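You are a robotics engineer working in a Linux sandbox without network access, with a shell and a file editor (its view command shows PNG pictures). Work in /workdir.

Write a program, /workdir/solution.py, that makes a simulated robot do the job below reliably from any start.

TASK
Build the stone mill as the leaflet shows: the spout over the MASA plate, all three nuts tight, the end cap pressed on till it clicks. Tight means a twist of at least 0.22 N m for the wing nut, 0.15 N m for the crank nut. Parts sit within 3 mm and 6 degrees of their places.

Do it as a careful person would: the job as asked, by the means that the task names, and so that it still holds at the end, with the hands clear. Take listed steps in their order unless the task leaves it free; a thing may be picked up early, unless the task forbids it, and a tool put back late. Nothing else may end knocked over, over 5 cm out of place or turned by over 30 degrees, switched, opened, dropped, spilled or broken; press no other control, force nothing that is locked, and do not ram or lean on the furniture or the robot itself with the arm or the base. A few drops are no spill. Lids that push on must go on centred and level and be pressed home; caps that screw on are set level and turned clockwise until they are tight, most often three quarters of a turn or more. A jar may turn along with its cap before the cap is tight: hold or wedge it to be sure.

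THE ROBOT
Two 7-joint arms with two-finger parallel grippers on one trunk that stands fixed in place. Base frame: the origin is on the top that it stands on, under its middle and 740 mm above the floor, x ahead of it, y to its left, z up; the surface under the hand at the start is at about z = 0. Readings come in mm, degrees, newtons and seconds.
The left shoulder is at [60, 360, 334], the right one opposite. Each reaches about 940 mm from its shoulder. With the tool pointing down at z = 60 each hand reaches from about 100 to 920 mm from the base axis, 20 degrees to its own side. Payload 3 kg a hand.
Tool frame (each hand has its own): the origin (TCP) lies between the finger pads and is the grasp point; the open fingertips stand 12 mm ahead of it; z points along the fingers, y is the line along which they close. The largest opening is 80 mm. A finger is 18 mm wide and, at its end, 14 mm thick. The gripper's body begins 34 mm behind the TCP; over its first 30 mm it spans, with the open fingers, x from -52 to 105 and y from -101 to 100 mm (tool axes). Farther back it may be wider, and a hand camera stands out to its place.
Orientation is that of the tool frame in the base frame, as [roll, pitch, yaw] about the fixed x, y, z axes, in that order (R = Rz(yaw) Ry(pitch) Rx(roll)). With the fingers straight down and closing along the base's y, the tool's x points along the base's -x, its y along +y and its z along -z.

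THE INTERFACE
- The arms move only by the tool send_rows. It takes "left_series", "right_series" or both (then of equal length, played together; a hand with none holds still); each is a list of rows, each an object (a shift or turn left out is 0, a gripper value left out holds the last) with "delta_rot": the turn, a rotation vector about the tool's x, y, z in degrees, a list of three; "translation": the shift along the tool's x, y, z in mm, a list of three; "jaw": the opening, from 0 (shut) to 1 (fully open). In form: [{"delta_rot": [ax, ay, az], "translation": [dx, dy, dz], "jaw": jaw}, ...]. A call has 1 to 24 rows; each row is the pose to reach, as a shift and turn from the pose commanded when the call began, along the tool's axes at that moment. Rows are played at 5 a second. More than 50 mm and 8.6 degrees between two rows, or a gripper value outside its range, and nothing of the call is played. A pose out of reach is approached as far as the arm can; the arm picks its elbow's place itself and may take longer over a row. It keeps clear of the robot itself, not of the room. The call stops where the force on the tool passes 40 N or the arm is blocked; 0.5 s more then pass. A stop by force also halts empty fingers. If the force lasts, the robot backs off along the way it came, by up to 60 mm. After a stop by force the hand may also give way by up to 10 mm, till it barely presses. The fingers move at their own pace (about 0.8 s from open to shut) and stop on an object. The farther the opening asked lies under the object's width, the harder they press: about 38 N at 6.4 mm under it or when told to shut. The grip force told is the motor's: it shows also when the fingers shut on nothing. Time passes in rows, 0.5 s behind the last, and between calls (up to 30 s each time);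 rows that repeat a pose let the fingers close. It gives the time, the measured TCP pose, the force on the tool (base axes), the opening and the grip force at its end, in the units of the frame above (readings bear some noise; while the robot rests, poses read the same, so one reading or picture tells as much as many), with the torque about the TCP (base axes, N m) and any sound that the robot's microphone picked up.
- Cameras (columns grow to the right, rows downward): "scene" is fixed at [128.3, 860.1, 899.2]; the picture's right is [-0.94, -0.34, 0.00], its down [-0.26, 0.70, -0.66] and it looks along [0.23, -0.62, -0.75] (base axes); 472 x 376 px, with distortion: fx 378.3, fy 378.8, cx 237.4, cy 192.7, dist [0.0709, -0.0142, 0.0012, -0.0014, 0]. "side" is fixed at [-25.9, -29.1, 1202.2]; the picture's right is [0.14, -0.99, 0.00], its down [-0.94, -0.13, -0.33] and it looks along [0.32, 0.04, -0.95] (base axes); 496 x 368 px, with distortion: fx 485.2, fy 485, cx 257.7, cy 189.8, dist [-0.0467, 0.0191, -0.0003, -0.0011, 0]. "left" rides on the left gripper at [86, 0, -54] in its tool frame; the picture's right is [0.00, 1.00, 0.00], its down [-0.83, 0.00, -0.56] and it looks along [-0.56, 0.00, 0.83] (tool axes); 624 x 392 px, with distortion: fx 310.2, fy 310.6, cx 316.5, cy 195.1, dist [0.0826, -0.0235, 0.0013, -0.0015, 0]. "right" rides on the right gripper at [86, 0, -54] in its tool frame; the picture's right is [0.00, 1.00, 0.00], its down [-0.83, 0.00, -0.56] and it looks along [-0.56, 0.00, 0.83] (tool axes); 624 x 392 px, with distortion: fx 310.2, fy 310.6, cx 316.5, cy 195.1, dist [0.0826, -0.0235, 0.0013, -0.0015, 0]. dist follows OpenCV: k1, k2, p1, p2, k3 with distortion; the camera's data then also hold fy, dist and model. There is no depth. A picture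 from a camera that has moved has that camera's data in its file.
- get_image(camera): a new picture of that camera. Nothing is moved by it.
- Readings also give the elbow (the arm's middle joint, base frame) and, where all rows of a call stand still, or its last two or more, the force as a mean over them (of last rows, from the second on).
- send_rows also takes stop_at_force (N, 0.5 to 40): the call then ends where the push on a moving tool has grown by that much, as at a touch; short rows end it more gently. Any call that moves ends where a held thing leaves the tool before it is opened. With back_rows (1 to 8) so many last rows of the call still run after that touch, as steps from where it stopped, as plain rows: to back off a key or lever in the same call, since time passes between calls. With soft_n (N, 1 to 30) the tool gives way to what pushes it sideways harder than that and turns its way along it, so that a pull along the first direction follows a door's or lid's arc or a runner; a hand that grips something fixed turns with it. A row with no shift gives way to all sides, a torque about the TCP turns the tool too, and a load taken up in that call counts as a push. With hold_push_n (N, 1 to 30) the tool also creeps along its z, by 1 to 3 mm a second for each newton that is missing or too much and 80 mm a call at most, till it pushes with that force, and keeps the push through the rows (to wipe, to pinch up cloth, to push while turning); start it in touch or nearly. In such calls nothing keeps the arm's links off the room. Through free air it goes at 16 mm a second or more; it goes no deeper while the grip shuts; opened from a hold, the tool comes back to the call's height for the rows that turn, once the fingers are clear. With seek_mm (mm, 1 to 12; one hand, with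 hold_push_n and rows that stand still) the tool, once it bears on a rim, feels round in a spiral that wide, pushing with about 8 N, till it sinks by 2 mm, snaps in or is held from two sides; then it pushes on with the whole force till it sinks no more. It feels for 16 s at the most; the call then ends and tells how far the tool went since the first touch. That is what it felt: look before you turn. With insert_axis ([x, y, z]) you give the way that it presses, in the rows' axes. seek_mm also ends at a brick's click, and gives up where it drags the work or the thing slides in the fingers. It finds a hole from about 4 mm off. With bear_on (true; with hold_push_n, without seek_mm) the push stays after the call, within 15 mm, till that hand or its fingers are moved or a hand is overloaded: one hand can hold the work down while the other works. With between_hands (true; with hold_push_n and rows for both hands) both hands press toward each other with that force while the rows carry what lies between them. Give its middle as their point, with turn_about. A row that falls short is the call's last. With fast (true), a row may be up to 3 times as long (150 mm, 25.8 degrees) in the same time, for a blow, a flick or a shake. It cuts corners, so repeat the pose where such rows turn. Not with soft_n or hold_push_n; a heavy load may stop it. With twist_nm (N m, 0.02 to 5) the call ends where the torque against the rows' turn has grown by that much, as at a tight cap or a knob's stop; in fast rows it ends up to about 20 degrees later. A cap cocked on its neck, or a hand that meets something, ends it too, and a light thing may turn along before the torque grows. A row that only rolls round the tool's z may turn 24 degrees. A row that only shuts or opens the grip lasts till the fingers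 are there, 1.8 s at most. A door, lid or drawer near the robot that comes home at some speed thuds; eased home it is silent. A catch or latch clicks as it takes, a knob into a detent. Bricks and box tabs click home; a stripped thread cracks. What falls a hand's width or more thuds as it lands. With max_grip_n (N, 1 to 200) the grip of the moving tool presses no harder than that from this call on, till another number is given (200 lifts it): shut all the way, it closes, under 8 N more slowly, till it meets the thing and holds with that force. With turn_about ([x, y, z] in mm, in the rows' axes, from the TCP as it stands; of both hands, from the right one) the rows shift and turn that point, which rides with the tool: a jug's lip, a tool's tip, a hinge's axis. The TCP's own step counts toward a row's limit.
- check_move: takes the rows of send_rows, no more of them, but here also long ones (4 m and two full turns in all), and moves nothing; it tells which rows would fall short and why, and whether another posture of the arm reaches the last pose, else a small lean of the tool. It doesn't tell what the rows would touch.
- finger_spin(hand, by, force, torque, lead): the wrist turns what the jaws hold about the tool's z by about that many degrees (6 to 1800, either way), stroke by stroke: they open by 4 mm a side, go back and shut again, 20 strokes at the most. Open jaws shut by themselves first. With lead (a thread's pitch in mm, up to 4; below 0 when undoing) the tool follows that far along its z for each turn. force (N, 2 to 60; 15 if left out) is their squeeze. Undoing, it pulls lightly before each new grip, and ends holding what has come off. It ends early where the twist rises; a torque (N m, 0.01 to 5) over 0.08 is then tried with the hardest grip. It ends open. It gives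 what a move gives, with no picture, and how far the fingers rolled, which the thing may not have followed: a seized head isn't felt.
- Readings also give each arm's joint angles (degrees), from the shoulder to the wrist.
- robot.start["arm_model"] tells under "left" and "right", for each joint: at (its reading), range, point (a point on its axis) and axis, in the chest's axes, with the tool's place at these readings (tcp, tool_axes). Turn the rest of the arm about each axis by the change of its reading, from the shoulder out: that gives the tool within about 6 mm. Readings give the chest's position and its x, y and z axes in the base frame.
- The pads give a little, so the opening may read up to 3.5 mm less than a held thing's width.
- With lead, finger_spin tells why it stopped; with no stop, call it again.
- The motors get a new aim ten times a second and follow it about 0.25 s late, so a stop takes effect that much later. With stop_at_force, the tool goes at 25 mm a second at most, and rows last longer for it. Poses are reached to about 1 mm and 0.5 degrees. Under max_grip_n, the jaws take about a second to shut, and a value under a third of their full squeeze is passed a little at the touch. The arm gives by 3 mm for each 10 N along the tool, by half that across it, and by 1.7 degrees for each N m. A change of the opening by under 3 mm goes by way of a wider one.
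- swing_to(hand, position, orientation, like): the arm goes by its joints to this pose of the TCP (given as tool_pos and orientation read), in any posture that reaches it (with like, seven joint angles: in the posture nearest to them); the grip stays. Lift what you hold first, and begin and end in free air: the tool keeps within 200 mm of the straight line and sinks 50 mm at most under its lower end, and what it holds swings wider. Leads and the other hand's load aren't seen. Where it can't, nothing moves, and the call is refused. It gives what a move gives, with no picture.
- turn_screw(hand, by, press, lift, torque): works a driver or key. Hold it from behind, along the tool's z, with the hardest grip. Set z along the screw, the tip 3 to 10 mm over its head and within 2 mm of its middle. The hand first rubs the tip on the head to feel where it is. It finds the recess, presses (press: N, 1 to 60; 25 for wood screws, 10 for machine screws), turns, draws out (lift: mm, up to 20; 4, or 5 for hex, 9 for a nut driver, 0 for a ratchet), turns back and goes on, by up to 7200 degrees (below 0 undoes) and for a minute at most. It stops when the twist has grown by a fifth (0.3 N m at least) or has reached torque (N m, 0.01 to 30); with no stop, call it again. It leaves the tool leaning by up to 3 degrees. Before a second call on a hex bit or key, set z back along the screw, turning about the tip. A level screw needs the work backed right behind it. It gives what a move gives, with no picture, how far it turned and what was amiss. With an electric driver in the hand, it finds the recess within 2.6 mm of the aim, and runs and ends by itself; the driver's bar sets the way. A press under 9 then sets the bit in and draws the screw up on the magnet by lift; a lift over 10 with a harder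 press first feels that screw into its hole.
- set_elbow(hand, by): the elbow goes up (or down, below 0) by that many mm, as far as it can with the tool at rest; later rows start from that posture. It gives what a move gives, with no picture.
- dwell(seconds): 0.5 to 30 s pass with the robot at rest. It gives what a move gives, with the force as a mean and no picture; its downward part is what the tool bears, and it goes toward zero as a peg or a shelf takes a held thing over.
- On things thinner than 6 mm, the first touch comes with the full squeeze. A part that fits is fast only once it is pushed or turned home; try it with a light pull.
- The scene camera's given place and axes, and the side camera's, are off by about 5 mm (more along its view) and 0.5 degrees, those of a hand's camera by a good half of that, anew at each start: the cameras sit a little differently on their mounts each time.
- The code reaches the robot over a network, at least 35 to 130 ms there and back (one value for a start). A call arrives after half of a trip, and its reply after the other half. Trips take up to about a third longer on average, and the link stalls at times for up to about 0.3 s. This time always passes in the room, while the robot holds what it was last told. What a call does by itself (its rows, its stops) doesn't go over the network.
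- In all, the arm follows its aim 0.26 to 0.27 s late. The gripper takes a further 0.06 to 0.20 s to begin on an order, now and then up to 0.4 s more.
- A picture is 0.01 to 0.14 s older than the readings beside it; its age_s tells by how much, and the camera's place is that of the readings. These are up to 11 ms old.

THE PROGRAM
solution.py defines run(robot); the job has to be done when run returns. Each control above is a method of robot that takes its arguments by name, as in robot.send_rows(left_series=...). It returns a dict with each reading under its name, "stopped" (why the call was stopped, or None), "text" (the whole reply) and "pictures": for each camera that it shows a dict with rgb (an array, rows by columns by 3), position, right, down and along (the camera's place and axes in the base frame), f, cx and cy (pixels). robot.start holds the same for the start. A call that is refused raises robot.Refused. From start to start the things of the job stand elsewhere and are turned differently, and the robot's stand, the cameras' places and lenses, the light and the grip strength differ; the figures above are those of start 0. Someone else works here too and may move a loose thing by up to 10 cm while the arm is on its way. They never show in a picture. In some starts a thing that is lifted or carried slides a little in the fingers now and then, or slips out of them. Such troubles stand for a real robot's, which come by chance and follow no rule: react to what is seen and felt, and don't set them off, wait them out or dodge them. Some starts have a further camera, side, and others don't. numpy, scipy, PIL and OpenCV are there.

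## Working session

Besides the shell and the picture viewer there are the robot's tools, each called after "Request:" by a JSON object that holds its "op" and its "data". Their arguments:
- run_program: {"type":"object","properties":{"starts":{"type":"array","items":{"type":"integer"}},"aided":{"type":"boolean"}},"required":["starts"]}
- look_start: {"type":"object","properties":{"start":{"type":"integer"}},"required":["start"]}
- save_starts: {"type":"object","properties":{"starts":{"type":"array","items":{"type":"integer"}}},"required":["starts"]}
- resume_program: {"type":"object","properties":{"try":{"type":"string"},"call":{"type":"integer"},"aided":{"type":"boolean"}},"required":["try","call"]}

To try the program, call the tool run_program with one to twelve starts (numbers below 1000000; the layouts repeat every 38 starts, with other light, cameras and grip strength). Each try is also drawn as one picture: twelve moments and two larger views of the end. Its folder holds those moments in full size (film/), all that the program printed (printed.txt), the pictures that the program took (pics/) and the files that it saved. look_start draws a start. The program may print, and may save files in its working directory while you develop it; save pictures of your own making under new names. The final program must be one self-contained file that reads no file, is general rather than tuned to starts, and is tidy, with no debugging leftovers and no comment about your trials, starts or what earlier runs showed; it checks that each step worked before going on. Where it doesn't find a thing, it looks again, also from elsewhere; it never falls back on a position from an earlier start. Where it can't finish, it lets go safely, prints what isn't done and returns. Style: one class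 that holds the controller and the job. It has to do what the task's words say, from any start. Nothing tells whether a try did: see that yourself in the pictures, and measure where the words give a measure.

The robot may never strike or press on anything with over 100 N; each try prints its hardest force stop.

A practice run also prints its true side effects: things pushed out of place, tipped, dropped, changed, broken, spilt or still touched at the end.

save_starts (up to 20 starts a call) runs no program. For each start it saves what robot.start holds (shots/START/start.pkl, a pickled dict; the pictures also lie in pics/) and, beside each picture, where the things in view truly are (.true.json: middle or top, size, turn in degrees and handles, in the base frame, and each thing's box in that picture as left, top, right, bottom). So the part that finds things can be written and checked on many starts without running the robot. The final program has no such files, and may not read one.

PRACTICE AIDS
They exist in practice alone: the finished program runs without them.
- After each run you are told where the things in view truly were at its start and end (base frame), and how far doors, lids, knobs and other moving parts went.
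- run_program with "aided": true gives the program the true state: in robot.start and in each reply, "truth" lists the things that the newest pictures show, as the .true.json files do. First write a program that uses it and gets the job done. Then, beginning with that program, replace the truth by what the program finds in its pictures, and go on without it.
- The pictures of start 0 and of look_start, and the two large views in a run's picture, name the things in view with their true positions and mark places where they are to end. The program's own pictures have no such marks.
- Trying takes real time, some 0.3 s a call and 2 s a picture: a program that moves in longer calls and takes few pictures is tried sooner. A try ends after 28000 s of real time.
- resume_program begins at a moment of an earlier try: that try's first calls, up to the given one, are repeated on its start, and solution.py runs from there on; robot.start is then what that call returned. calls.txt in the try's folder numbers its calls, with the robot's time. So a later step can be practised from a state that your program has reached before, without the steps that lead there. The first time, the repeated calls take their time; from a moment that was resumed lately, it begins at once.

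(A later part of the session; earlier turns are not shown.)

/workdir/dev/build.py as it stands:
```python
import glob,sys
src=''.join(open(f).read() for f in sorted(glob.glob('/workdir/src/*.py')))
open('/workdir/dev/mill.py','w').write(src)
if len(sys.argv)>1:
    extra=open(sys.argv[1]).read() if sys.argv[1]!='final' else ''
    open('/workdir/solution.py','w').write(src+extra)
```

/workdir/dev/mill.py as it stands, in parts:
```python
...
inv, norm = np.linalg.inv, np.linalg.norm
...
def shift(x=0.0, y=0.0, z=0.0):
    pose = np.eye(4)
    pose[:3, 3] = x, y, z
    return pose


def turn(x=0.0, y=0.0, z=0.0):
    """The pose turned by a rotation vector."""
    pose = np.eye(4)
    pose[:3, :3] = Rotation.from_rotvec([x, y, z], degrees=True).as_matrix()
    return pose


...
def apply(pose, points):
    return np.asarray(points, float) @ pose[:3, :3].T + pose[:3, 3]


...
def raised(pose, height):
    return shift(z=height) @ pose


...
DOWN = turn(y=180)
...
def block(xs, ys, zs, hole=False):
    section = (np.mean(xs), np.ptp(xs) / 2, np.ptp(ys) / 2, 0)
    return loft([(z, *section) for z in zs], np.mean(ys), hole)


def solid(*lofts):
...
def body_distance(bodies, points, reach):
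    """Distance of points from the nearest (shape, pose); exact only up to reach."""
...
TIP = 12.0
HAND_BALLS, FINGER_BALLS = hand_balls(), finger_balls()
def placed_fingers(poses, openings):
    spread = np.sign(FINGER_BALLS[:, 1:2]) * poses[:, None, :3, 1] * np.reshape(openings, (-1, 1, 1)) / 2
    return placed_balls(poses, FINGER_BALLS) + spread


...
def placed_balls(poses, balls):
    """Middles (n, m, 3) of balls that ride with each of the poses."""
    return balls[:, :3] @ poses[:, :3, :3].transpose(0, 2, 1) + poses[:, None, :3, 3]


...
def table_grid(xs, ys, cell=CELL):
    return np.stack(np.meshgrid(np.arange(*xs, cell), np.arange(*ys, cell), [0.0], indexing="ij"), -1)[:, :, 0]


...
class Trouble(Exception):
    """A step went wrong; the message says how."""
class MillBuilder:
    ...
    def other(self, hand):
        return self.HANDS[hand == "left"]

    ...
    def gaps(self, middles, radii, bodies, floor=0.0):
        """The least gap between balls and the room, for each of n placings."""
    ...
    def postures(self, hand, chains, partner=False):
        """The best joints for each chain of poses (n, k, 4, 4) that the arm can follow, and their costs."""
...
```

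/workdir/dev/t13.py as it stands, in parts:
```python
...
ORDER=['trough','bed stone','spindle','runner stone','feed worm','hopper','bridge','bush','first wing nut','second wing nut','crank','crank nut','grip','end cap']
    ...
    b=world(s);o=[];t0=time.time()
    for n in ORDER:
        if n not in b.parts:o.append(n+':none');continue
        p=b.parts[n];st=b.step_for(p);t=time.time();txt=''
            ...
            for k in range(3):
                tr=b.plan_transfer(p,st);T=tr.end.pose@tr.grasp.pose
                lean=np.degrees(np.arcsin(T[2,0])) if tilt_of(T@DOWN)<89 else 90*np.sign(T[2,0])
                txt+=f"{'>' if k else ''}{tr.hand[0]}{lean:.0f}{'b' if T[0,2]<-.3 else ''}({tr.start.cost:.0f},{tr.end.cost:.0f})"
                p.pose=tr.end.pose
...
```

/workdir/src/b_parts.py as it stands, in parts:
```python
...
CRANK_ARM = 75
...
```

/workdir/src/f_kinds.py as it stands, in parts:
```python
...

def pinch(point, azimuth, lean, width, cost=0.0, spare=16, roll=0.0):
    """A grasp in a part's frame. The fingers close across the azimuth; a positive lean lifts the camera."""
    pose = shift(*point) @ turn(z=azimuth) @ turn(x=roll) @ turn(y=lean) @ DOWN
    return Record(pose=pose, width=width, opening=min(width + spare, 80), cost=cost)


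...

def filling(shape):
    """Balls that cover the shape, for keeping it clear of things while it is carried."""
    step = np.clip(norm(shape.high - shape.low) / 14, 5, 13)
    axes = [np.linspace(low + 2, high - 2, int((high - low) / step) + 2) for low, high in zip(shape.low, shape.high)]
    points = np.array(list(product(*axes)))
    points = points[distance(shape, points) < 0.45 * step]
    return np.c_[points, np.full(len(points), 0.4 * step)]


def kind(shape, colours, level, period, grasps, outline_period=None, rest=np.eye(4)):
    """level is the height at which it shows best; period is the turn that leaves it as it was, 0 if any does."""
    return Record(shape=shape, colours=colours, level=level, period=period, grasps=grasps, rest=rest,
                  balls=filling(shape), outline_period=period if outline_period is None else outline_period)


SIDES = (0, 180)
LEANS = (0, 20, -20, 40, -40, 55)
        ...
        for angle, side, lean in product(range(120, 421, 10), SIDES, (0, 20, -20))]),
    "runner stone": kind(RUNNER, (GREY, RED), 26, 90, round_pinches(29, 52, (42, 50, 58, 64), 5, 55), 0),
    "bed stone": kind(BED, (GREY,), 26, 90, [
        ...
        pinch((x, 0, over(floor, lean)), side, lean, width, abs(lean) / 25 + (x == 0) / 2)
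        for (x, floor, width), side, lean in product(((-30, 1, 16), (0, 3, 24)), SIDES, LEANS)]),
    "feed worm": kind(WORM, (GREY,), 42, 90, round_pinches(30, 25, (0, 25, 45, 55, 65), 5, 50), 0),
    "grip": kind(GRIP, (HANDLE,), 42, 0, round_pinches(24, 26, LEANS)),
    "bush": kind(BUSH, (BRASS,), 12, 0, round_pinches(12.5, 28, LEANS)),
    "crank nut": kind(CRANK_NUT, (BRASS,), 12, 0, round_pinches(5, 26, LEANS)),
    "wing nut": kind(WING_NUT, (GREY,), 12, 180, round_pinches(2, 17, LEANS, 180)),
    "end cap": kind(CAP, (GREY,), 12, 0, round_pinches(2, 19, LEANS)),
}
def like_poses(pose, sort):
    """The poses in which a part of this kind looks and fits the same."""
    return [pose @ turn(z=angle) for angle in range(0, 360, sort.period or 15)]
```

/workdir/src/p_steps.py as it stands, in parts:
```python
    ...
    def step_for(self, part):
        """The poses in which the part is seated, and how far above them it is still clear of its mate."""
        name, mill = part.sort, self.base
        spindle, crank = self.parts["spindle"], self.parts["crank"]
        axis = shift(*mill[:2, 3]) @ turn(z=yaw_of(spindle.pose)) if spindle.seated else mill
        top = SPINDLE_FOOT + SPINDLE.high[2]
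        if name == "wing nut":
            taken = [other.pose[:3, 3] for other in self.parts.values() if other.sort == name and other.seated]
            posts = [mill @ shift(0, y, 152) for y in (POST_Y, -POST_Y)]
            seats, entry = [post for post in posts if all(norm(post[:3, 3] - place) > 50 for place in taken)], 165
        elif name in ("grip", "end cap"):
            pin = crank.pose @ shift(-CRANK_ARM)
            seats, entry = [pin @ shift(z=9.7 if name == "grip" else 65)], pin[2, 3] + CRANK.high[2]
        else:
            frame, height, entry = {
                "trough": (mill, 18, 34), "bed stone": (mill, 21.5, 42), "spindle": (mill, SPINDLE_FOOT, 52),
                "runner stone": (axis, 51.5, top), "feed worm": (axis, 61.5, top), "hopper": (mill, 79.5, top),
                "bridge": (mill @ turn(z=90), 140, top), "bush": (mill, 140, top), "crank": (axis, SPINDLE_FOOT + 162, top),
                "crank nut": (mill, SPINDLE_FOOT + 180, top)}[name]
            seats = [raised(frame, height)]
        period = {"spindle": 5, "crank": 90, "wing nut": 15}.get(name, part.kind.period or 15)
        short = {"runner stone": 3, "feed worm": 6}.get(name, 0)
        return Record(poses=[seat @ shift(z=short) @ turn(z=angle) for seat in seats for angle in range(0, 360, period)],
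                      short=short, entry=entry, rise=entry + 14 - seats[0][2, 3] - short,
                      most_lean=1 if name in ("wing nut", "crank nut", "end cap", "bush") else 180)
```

```bash
cd /workdir; head -5 runs/008_start31/calls.txt | cut -c1-200; tail -8 runs/008_start31/calls.txt | cut -c1-200
python3 - <<'E'
s=open('/workdir/src/f_kinds.py').read()
a=s.index('def pinch');b=s.index('def filling')
s=s[:a]+'''def pinch(point, azimuth, lean, width, cost=0.0, spare=16, roll=0.0, exact=True):
    """A grasp in a part's frame. The fingers close across the azimuth; a positive lean lifts the camera.

    A grasp that is not exact serves only to move the part about on the table.
    """
    pose = shift(*point) @ turn(z=azimuth) @ turn(x=roll) @ turn(y=lean) @ DOWN
    return Record(pose=pose, width=width, opening=min(width + spare, 80), cost=cost, exact=exact)


def over(floor, lean):
    """The height of the tool when its leaning fingertips are just over a floor."""
    return floor + TIP * np.cos(np.radians(lean)) + 9 * abs(np.sin(np.radians(lean)))


def round_pinches(floor, width, leans, exact_leans, step=15, x=0, cost=0.0):
    return [pinch((x, 0, over(floor, lean)), azimuth, lean, width, cost + abs(lean) / 25, exact=lean in exact_leans)
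            for azimuth, lean in product(range(0, 360, step), leans)]


def turned(grasp, angle):
    return Record(**{**vars(grasp), "pose": turn(z=angle) @ grasp.pose})


'''+s[b:]
s=s.replace("round_pinches(29, 52, (42, 50, 58, 64), 5, 55)","round_pinches(29, 52, (42, 62), (42, 62), 5, cost=-1.5) + round_pinches(29, 52, (0, 20), ())")
s=s.replace("round_pinches(30, 25, (0, 25, 45, 55, 65), 5, 50)","round_pinches(30, 25, (44, 56), (44, 56), 5, cost=-1.5) + round_pinches(24, 25, LEANS, ())")
s=s.replace("round_pinches(24, 26, LEANS)","round_pinches(28, 26, LEANS, (0, 20, -20))").replace("round_pinches(12.5, 28, LEANS)","round_pinches(12.5, 28, LEANS, (0,))")
s=s.replace("round_pinches(5, 26, LEANS)","round_pinches(5, 26, LEANS, (0,))").replace("round_pinches(2, 19, LEANS)","round_pinches(2, 19, LEANS, (0,))")
s=s.replace("round_pinches(2, 17, LEANS, 180))","round_pinches(2, 17, LEANS, (0,), 180) + [\n        turned(grasp, 90) for grasp in round_pinches(6, 36, LEANS, (), 180, cost=1)])")
s=s.replace("""        for (x, floor, width), side, lean in product(((-30, 1, 16), (0, 3, 24)), SIDES, LEANS)]),""","""        for (x, floor, width), side, lean in product(((-30, 1, 16), (0, 3, 24)), SIDES, LEANS)]
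        + round_pinches(42, 7.6, LEANS, (), 30, -CRANK_ARM, 2)),""")
open('/workdir/src/f_kinds.py','w').write(s)
s=open('/workdir/src/p_steps.py').read()
s=s.replace('''rise=entry + 14 - seats[0][2, 3] - short,
                      most_lean=1 if name in ("wing nut", "crank nut", "end cap", "bush") else 180)''','''rise=entry + 14 - seats[0][2, 3] - short)''').replace('"runner stone": 3','"runner stone": 7')
open('/workdir/src/p_steps.py','w').write(s)
E
cat > src/o_plan.py <<'E'

    # ------------------------------------------------------------ choosing a hand and a grasp

    def grasp_gaps(self, part, poses, tools, openings, rise):
        """The room that the hand has on its way up from each tool pose, with the part left at each pose."""
        seated = [other for other in self.parts.values() if other.seated and other is not part]
        near = [(other.shape, other.pose) for other in seated]
        loose = self.bodies([other.name for other in seated + [part]]) + self.stand
        itself, back = [(part.shape, np.eye(4))], inv(poses)
        gap = np.full(len(tools), 40.0)
        for height in np.linspace(0, rise, int(rise / 20) + 2):
            rows = np.flatnonzero(gap > 0)
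            if not len(rows):
                break
            placed = raised(tools[rows], height)
            local, fingers = back[rows] @ placed, placed_fingers(placed, openings[rows])
            snug = np.min([body_distance(near, fingers, 10), fingers[..., 2],
                           body_distance(itself, placed_fingers(local, openings[rows]), 10)], 0) - FINGER_BALLS[:, 3]
            gap[rows] = np.min([gap[rows], 100 * snug.min(1), self.gaps(fingers, FINGER_BALLS[:, 3], loose, -50),
                                self.gaps(placed_balls(placed, HAND_BALLS), HAND_BALLS[:, 3], near + loose),
                                (body_distance(itself, placed_balls(local, HAND_BALLS), 60) - HAND_BALLS[:, 3]).min(1) + 3], 0)
        return gap

    def stations(self, part, poses, grasps, rise):
        """How hard it is for each hand to come down on the part at each pose with each grasp, and its joints above."""
        poses, size = np.array(poses), (2, len(poses), len(grasps))
        tools = (poses[:, None] @ np.array([grasp.pose for grasp in grasps])).reshape(-1, 4, 4)
        _, first, same = np.unique(np.round(tools.reshape(-1, 16) * 100 + 0.123), True, True, axis=0)
        openings = np.array([grasp.opening for grasp in grasps])[first % len(grasps)]
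        gap = self.grasp_gaps(part, poses[first // len(grasps)], tools[first], openings, rise)
        roomy = np.flatnonzero(gap > 2)
        joints, costs = np.zeros((2, len(first), 7)), np.full((2, len(first)), np.inf)
        chains = np.stack([raised(tools[first[roomy]], height) for height in np.linspace(rise, 0, int(rise / 70) + 2)], 1)
        for k, hand in enumerate(self.HANDS if len(roomy) else ()):
            joints[k, roomy], costs[k, roomy] = self.postures(hand, chains)
        costs += (np.clip(14 - gap, 0, 20) / 7) ** 2
        return Record(poses=poses, grasps=grasps, costs=costs[:, same].reshape(size), joints=joints[:, same].reshape(*size, 7))

    @staticmethod
    def handiest(stations, count):
        """The same stations with only the grasps that suit them best."""
        costs = stations.costs.min((0, 1)) + [grasp.cost for grasp in stations.grasps]
        keep = [k for k in np.argsort(costs)[:count] if np.isfinite(costs[k])]
        return Record(poses=stations.poses, grasps=[stations.grasps[k] for k in keep],
                      costs=stations.costs[:, :, keep], joints=stations.joints[:, :, keep])

    @staticmethod
    def transfer_costs(starts, ends):
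        """The cost of each transfer, by hand, pose at the start, pose at the end and grasp."""
        swivel = np.abs(starts.joints[:, :, None] - ends.joints[:, None])[..., [2, 4]].sum(-1) / 150
        return starts.costs[:, :, None] + ends.costs[:, None] + swivel + [grasp.cost for grasp in starts.grasps]

    def best_transfer(self, starts, ends, costs, final):
        h, _, i, k = np.unravel_index(costs.argmin(), costs.shape)
        return Record(hand=self.HANDS[h], grasp=starts.grasps[k], pose=ends.poses[i], cost=costs.min(), final=final,
                      pick_joints=starts.joints[h, 0, k], place_joints=ends.joints[h, i, k])

    @staticmethod
    def pick_rise(part):
        return max(60.0, apply(part.pose, part.kind.balls[:, :3])[:, 2].max() + 15)

    def seat_stations(self, part, step):
        ends = self.handiest(self.stations(part, step.poses, [g for g in part.kind.grasps if g.exact], step.rise), 300)
        if not ends.grasps:
            raise Trouble(f"no hand can reach the seat of the {part.name}")
        return ends

    def plan_direct(self, part, ends):
        starts = self.stations(part, [part.pose], ends.grasps, self.pick_rise(part))
        return self.best_transfer(starts, ends, self.transfer_costs(starts, ends), True)

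    def free_poses(self, part):
        """Poses on the open table in which the part can be put down, in groups by place, the handiest first."""
        spots = table_grid((160, 600), (self.base[1, 3] - 500, self.base[1, 3] + 440), 25).reshape(-1, 3)
        yaws = range(0, part.kind.outline_period or part.kind.period or 1, 15 if part.kind.period == 90 else 30)
        poses = np.array([[shift(*spot) @ turn(z=yaw) @ part.kind.rest for yaw in yaws] for spot in spots])
        balls = part.kind.balls[::max(1, len(part.kind.balls) // 40)]
        bodies = self.bodies([part.name]) + self.stand + [(KEEP_FREE, self.base)]
        room = self.gaps(placed_balls(poses.reshape(-1, 4, 4), balls), balls[:, 3] + 20, bodies, -500).reshape(len(spots), -1)
        costs = np.hypot(spots[:, 0] - 400, (spots[:, 1] - part.pose[1, 3] / 2) / 2) / 150 - room.max(1) / 15
        chosen = []
        for k in np.argsort(costs):
            if room[k].max() > 0 and all(norm(spots[k] - spots[other]) > 90 for other in chosen):
                chosen.append(k)
        return [poses[k, room[k] > 0] for k in chosen[:10]]

    def plan_relay(self, part, ends):
        """The best transfer to a spot on the table from which the seat can be reached; its cost is that of both ways."""
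        starts = self.handiest(self.stations(part, [part.pose], part.kind.grasps, self.pick_rise(part)), 12)
        ends, best = self.handiest(ends, 16), Record(cost=np.inf)
        for tried, poses in enumerate(self.free_poses(part) if starts.grasps else ()):
            onward = self.transfer_costs(self.stations(part, poses, ends.grasps, self.pick_rise(part)), ends).min((0, 2, 3))
            for k in np.argsort(onward)[:3]:
                if onward[k] < best.cost:
                    spots = self.stations(part, like_poses(poses[k], part.kind), starts.grasps, 40)
                    relay = self.best_transfer(starts, spots, self.transfer_costs(starts, spots) + onward[k], False)
                    best = min(best, relay, key=lambda transfer: transfer.cost)
            if best.cost < starts.costs.min() + ends.costs.min() + 4 + tried:
                break
        return best

    def plan_transfer(self, part, step):
        """The best way to take the part to its seat, or else to a spot from which there is one."""
        ends = self.seat_stations(part, step)
        best = self.plan_direct(part, ends)
        if best.cost > ends.costs.min() + 6 + 6 * part.relays:
            relay = self.plan_relay(part, ends)
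            best = relay if relay.cost + 3 < best.cost else best
        if np.isinf(best.cost):
            raise Trouble(f"no hand can take hold of the {part.name}")
        return best
E
python3 - <<'E'
s=open('/workdir/src/f_kinds.py').read()
s=s.replace("    return [pose @ turn(z=angle) for angle in range(0, 360, sort.period or 15)]","    return [pose @ turn(z=angle) for angle in range(0, 360, sort.period or 30)]")
open('/workdir/src/f_kinds.py','w').write(s)
open('/workdir/src/b_parts.py','a').write("KEEP_FREE = solid(block((-150, 110), (-135, 135), (0, 50)))\n")
s=open('/workdir/dev/t13.py').read()
s=s.replace("tr.end.pose","tr.pose").replace("({tr.start.cost:.0f},{tr.end.cost:.0f})","({tr.cost:.0f})").replace("'b' if T[0,2]<-.3 else ''","'b' if T[0,2]<-.3 and abs(lean)>40 else ''")
s=s.replace("    for n in ORDER:\n","""    p=b.parts['spindle'];t=time.time();tr=b.plan_relay(p,b.seat_stations(p,b.step_for(p)));o.append(f'pre {tr.cost:.0f} {time.time()-t:.0f}s')
    if np.isfinite(tr.cost):p.pose=tr.pose
    for n in ORDER:
""")
open('/workdir/dev/t13.py','w').write(s)
E
python3 dev/build.py; export OMP_NUM_THREADS=1 OPENBLAS_NUM_THREADS=1; (python3 dev/t13.py $(seq 0 2 37) > /tmp/o1 2>&1 &) ; (python3 dev/t13.py $(seq 1 2 37) > /tmp/o2 2>&1 &); sleep 100; cat /tmp/o1 /tmp/o2
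```

```text
1 2.9 s swing_to
2 4.9 s swing_to
3 5.0 s get_image
4 9.4 s swing_to
5 11.3 s swing_to
33 54.2 s get_image
34 58.4 s swing_to
35 61.5 s swing_to
36 65.0 s swing_to
37 69.8 s swing_to
38 73.0 s send_rows
39 74.2 s send_rows
40 74.4 s get_image
0 [385  80] 33s pre 6 13s | trough l20(5) | bed l12(4) | spindle r-48b(2) | runner r42b(2) | feedwor FAIL no hand can take | hopper r-0(0) | bridge r-0(1) | bush r-20(4)>r-0(3) | firstwi r-0(1) | secondw FAIL no hand can take | crank l-0(0) | cranknu l-0(1) | grip r-0(1) | endcap r-0(1)
2 [335  30] 27s pre 5 8s | trough r-0(2) | bed l12(4) | spindle l-60b(2) | runner r42b(3) | feedwor r56b(2) | hopper r-0(0) | bridge r-0(1) | bush l40(5)>l-0(2) | firstwi r-20(4)>l-0(1) | secondw FAIL no hand can take | crank l-0(2) | cranknu l-0(0) | grip l-0(1) | endcap l-0(1)
4 [385  80] 36s pre 4 10s | trough r-0(2) | bed l12(4) | spindle l-48b(2) | runner r42b(3) | feedwor r56b(2) | hopper r-0(0) | bridge r-0(1) | bush r40(5)>r-0(2) | firstwi r-0(1) | secondw l-0(5) | crank l-20(3)>r-0(0) | cranknu l-0(1) | grip r20(2) | endcap r40(5)>l-0(2)
1 [335  30] 31s pre 6 11s | trough r-0(3) | bed l12(4) | spindle r-60b(3) | runner r42b(2) | feedwor l44b(2) | hopper r-0(0) | bridge r-0(1) | bush l-0(2) | firstwi r-0(3)>r-0(1) | secondw r20(4)>l-0(2) | crank l-0(0) | cranknu l-0(2) | grip l20(1) | endcap r-0(0)
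3 [385 380] 29s pre 6 7s | trough l-0(1) | bed l-12(5) | spindle l-60b(2) | runner l42b(2) | feedwor r-20(3)>l56b(1) | hopper l-0(0) | bridge r-15(2) | bush l-0(6) | firstwi l-0(2) | secondw FAIL no hand can take | crank r-0(1) | cranknu r-20(4)>l-0(3) | grip l20(1) | endcap l-0(2)
5 [335  30] 33s pre 4 9s | trough r-20(4) | bed l12(4) | spindle r-60b(2) | runner r42b(3) | feedwor r56b(2) | hopper r-0(0) | bridge r-0(1) | bush l20(4)>r-0(2) | firstwi r-0(1) | secondw r20(3)>l-0(1) | crank l20(4)>r-0(1) | cranknu r-0(3) | grip l-0(1) | endcap l20(2)>r-0(1)
```

```bash
cd /workdir && ls -la . src dev runs | head -120 && cat /tmp/o1 /tmp/o2 | head -150
```

```text
.:
total 80
drwxr-xr-x  9 agent agent  4096 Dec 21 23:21 .
drwxr-xr-x 22 root  root   4096 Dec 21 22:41 ..
drwxr-xr-x  3 agent agent  4096 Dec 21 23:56 dev
drwxr-xr-x  2 agent agent  4096 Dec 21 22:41 pics
drwxr-xr-x 20 agent agent  4096 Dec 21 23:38 runs
drwxr-xr-x 40 agent agent  4096 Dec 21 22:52 shots
-rw-r--r--  1 agent agent 44238 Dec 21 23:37 solution.py
drwxr-xr-x  2 agent agent  4096 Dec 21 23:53 src
drwxr-xr-x  3 agent agent  4096 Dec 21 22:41 start0
drwxr-xr-x  2 agent agent  4096 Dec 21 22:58 v

dev:
total 216
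drwxr-xr-x 3 agent agent  4096 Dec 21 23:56 .
drwxr-xr-x 9 agent agent  4096 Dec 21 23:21 ..
drwxr-xr-x 2 agent agent  4096 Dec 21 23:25 __pycache__
-rw-r--r-- 1 agent agent  3266 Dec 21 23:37 _h.py
-rw-r--r-- 1 agent agent  1931 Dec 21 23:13 ba.py
-rw-r--r-- 1 agent agent   277 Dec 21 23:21 build.py
-rw-r--r-- 1 agent agent  7021 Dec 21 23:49 cal.pkl
-rw-r--r-- 1 agent agent  1955 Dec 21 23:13 cam.py
-rw-r--r-- 1 agent agent  4499 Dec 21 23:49 dv.py
-rw-r--r-- 1 agent agent  1706 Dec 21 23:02 ex.py
-rw-r--r-- 1 agent agent  1922 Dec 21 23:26 h1.py
-rw-r--r-- 1 agent agent  1698 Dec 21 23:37 h2.py
-rw-r--r-- 1 agent agent  1568 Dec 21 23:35 hook_base.py
-rw-r--r-- 1 agent agent   851 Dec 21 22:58 lay.py
-rw-r--r-- 1 agent agent  1464 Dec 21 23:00 map.py
-rw-r--r-- 1 agent agent   938 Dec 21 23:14 meas.py
-rw-r--r-- 1 agent agent 70180 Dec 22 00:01 mill.py
-rwxr-xr-x 1 agent agent   129 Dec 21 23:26 mk.sh
-rw-r--r-- 1 agent agent   810 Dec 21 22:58 mont.py
-rw-r--r-- 1 agent agent   442 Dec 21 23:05 pk.py
-rw-r--r-- 1 agent agent  2781 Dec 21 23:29 rings.py
-rw-r--r-- 1 agent agent  1002 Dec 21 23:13 t1.py
-rw-r--r-- 1 agent agent  1921 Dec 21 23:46 t10.py
-rw-r--r-- 1 agent agent   231 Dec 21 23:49 t11.py
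-rw-r--r-- 1 agent agent  1357 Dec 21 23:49 t12.py
-rw-r--r-- 1 agent agent  2515 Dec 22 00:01 t13.py
-rw-r--r-- 1 agent agent   689 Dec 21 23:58 t14.py
-rw-r--r-- 1 agent agent   471 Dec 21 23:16 t2.py
-rw-r--r-- 1 agent agent  1336 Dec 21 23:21 t3.py
-rw-r--r-- 1 agent agent   914 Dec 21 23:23 t4.py
-rw-r--r-- 1 agent agent  1181 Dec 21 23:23 t5.py
-rw-r--r-- 1 agent agent   953 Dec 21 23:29 t6.py
-rw-r--r-- 1 agent agent   633 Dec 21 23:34 t7.py
-rw-r--r-- 1 agent agent   190 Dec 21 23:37 t8.py
-rw-r--r-- 1 agent agent  1386 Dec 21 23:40 t9.py

runs:
total 80
drwxr-xr-x 20 agent agent 4096 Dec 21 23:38 .
drwxr-xr-x  9 agent agent 4096 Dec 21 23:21 ..
drwxr-xr-x  4 agent agent 4096 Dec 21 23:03 003_start0
drwxr-xr-x  4 agent agent 4096 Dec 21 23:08 004_start0
drwxr-xr-x  4 agent agent 4096 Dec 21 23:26 005_start0
drwxr-xr-x  4 agent agent 4096 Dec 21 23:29 006_start0
drwxr-xr-x  4 agent agent 4096 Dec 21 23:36 007_start0
drwxr-xr-x  4 agent agent 4096 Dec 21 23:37 007_start13
drwxr-xr-x  4 agent agent 4096 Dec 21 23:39 008_start1
drwxr-xr-x  4 agent agent 4096 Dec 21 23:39 008_start10
drwxr-xr-x  4 agent agent 4096 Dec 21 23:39 008_start15
drwxr-xr-x  4 agent agent 4096 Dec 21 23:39 008_start19
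drwxr-xr-x  4 agent agent 4096 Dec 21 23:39 008_start26
drwxr-xr-x  4 agent agent 4096 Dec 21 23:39 008_start3
drwxr-xr-x  4 agent agent 4096 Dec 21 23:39 008_start31
drwxr-xr-x  4 agent agent 4096 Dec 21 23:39 008_start37
drwxr-xr-x  4 agent agent 4096 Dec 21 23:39 008_start5
drwxr-xr-x  4 agent agent 4096 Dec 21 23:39 008_start6
drwxr-xr-x  4 agent agent 4096 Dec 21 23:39 008_start7
drwxr-xr-x  4 agent agent 4096 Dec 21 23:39 008_start8

src:
total 100
drwxr-xr-x 2 agent agent  4096 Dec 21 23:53 .
drwxr-xr-x 9 agent agent  4096 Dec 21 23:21 ..
-rw-r--r-- 1 agent agent  4712 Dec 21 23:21 a_geom.py
-rw-r--r-- 1 agent agent  3158 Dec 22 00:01 b_parts.py
-rw-r--r-- 1 agent agent  8086 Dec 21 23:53 c_arm.py
-rw-r--r-- 1 agent agent 12561 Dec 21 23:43 d_vision.py
-rw-r--r-- 1 agent agent  9494 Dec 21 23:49 e_find.py
-rw-r--r-- 1 agent agent  4567 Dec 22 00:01 f_kinds.py
-rw-r--r-- 1 agent agent 13158 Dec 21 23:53 m_motion.py
-rw-r--r-- 1 agent agent  5396 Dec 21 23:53 n_see.py
-rw-r--r-- 1 agent agent  7164 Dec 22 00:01 o_plan.py
-rw-r--r-- 1 agent agent  1884 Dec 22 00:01 p_steps.py
0 [385  80] 33s pre 6 13s | trough l20(5) | bed l12(4) | spindle r-48b(2) | runner r42b(2) | feedwor FAIL no hand can take | hopper r-0(0) | bridge r-0(1) | bush r-20(4)>r-0(3) | firstwi r-0(1) | secondw FAIL no hand can take | crank l-0(0) | cranknu l-0(1) | grip r-0(1) | endcap r-0(1)
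2 [335  30] 27s pre 5 8s | trough r-0(2) | bed l12(4) | spindle l-60b(2) | runner r42b(3) | feedwor r56b(2) | hopper r-0(0) | bridge r-0(1) | bush l40(5)>l-0(2) | firstwi r-20(4)>l-0(1) | secondw FAIL no hand can take | crank l-0(2) | cranknu l-0(0) | grip l-0(1) | endcap l-0(1)
4 [385  80] 36s pre 4 10s | trough r-0(2) | bed l12(4) | spindle l-48b(2) | runner r42b(3) | feedwor r56b(2) | hopper r-0(0) | bridge r-0(1) | bush r40(5)>r-0(2) | firstwi r-0(1) | secondw l-0(5) | crank l-20(3)>r-0(0) | cranknu l-0(1) | grip r20(2) | endcap r40(5)>l-0(2)
6 [335  30] 35s pre 5 10s | trough r-0(2) | bed l12(4) | spindle l68(3) | runner r42b(2) | feedwor r56(7)>l44b(2) | hopper r-0(0) | bridge r-0(1) | bush r-0(6) | firstwi r-0(1) | secondw l40(5)>r-0(1) | crank l-0(2) | cranknu r-0(0) | grip l-0(1) | endcap r-0(2)
8 [385 380] 35s pre 4 9s | trough l-0(2) | bed l-12(5) | spindle l-60b(2) | runner l42b(2) | feedwor r44(3) | hopper l-0(0) | bridge r-15(2) | bush FAIL no hand can take | firstwi l20(3)>r-0(0) | secondw l-0(2) | crank l55(6)>r-0(0) | cranknu r-0(5)>l-0(3) | grip l20(1) | endcap l-0(5)
10 [ 385 -120] 35s pre 5 9s | trough r-0(1) | bed l12(4) | spindle r-60b(2) | runner r42b(2) | feedwor l-0(2)>r56b(1) | hopper r-0(0) | bridge r-0(2) | bush l-0(4) | firstwi l-0(1) | secondw l-0(1) | crank r40(5) | cranknu r-0(0) | grip r-40b(4)>l-0(1) | endcap r-0(4)
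1 [335  30] 31s pre 6 11s | trough r-0(3) | bed l12(4) | spindle r-60b(3) | runner r42b(2) | feedwor l44b(2) | hopper r-0(0) | bridge r-0(1) | bush l-0(2) | firstwi r-0(3)>r-0(1) | secondw r20(4)>l-0(2) | crank l-0(0) | cranknu l-0(2) | grip l20(1) | endcap r-0(0)
3 [385 380] 29s pre 6 7s | trough l-0(1) | bed l-12(5) | spindle l-60b(2) | runner l42b(2) | feedwor r-20(3)>l56b(1) | hopper l-0(0) | bridge r-15(2) | bush l-0(6) | firstwi l-0(2) | secondw FAIL no hand can take | crank r-0(1) | cranknu r-20(4)>l-0(3) | grip l20(1) | endcap l-0(2)
5 [335  30] 33s pre 4 9s | trough r-20(4) | bed l12(4) | spindle r-60b(2) | runner r42b(3) | feedwor r56b(2) | hopper r-0(0) | bridge r-0(1) | bush l20(4)>r-0(2) | firstwi r-0(1) | secondw r20(3)>l-0(1) | crank l20(4)>r-0(1) | cranknu r-0(3) | grip l-0(1) | endcap l20(2)>r-0(1)
7 [385  80] 28s pre 4 10s | trough l20(5) | bed l12(4) | spindle l-60b(2) | runner r42b(2) | feedwor l56b(3) | hopper r-0(0) | bridge l-0(5) | bush l-0(4) | firstwi FAIL no hand can take | secondw r-0(1) | crank l-0(0) | cranknu l-0(0) | grip l20(1) | endcap l-0(2)
9 [335 -70] 37s pre 5 10s | trough r-0(1) | bed l12(4) | spindle l-60b(3) | runner r42b(3) | feedwor r56b(2) | hopper l-0(1) | bridge r-0(1) | bush r-0(3) | firstwi r-20(3)>l-0(1) | secondw FAIL no hand can take | crank l-0(4)>l20(1) | cranknu l-20(4)>r-0(2) | grip l-0(1) | endcap l-0(0)
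11 [385  80] 31s pre 4 8s | trough r-20(2) | bed l12(4) | spindle l-60b(2) | runner l42b(2) | feedwor r56b(2) | hopper l-0(0) | bridge r-0(1) | bush r-0(2) | firstwi r-0(1) | secondw r-0(1) | crank l-0(3)>r-0(0) | cranknu r-0(0) | grip l-0(1) | endcap l-0(2)
13 [385 480] 36s pre 10 10s | trough l-0(1) | bed l12(4) | spindle l-48b(2) | runner l42b(2) | feedwor l56b(3) | hopper l-0(0) | bridge FAIL no hand can take | bush r-20(7)>l-0(5) | firstwi l40(3)>r-0(1) | secondw l-0(3) | crank l-0(1) | cranknu r-20(3)>l-0(2) | grip l-0(1) | endcap l-0(0)
```

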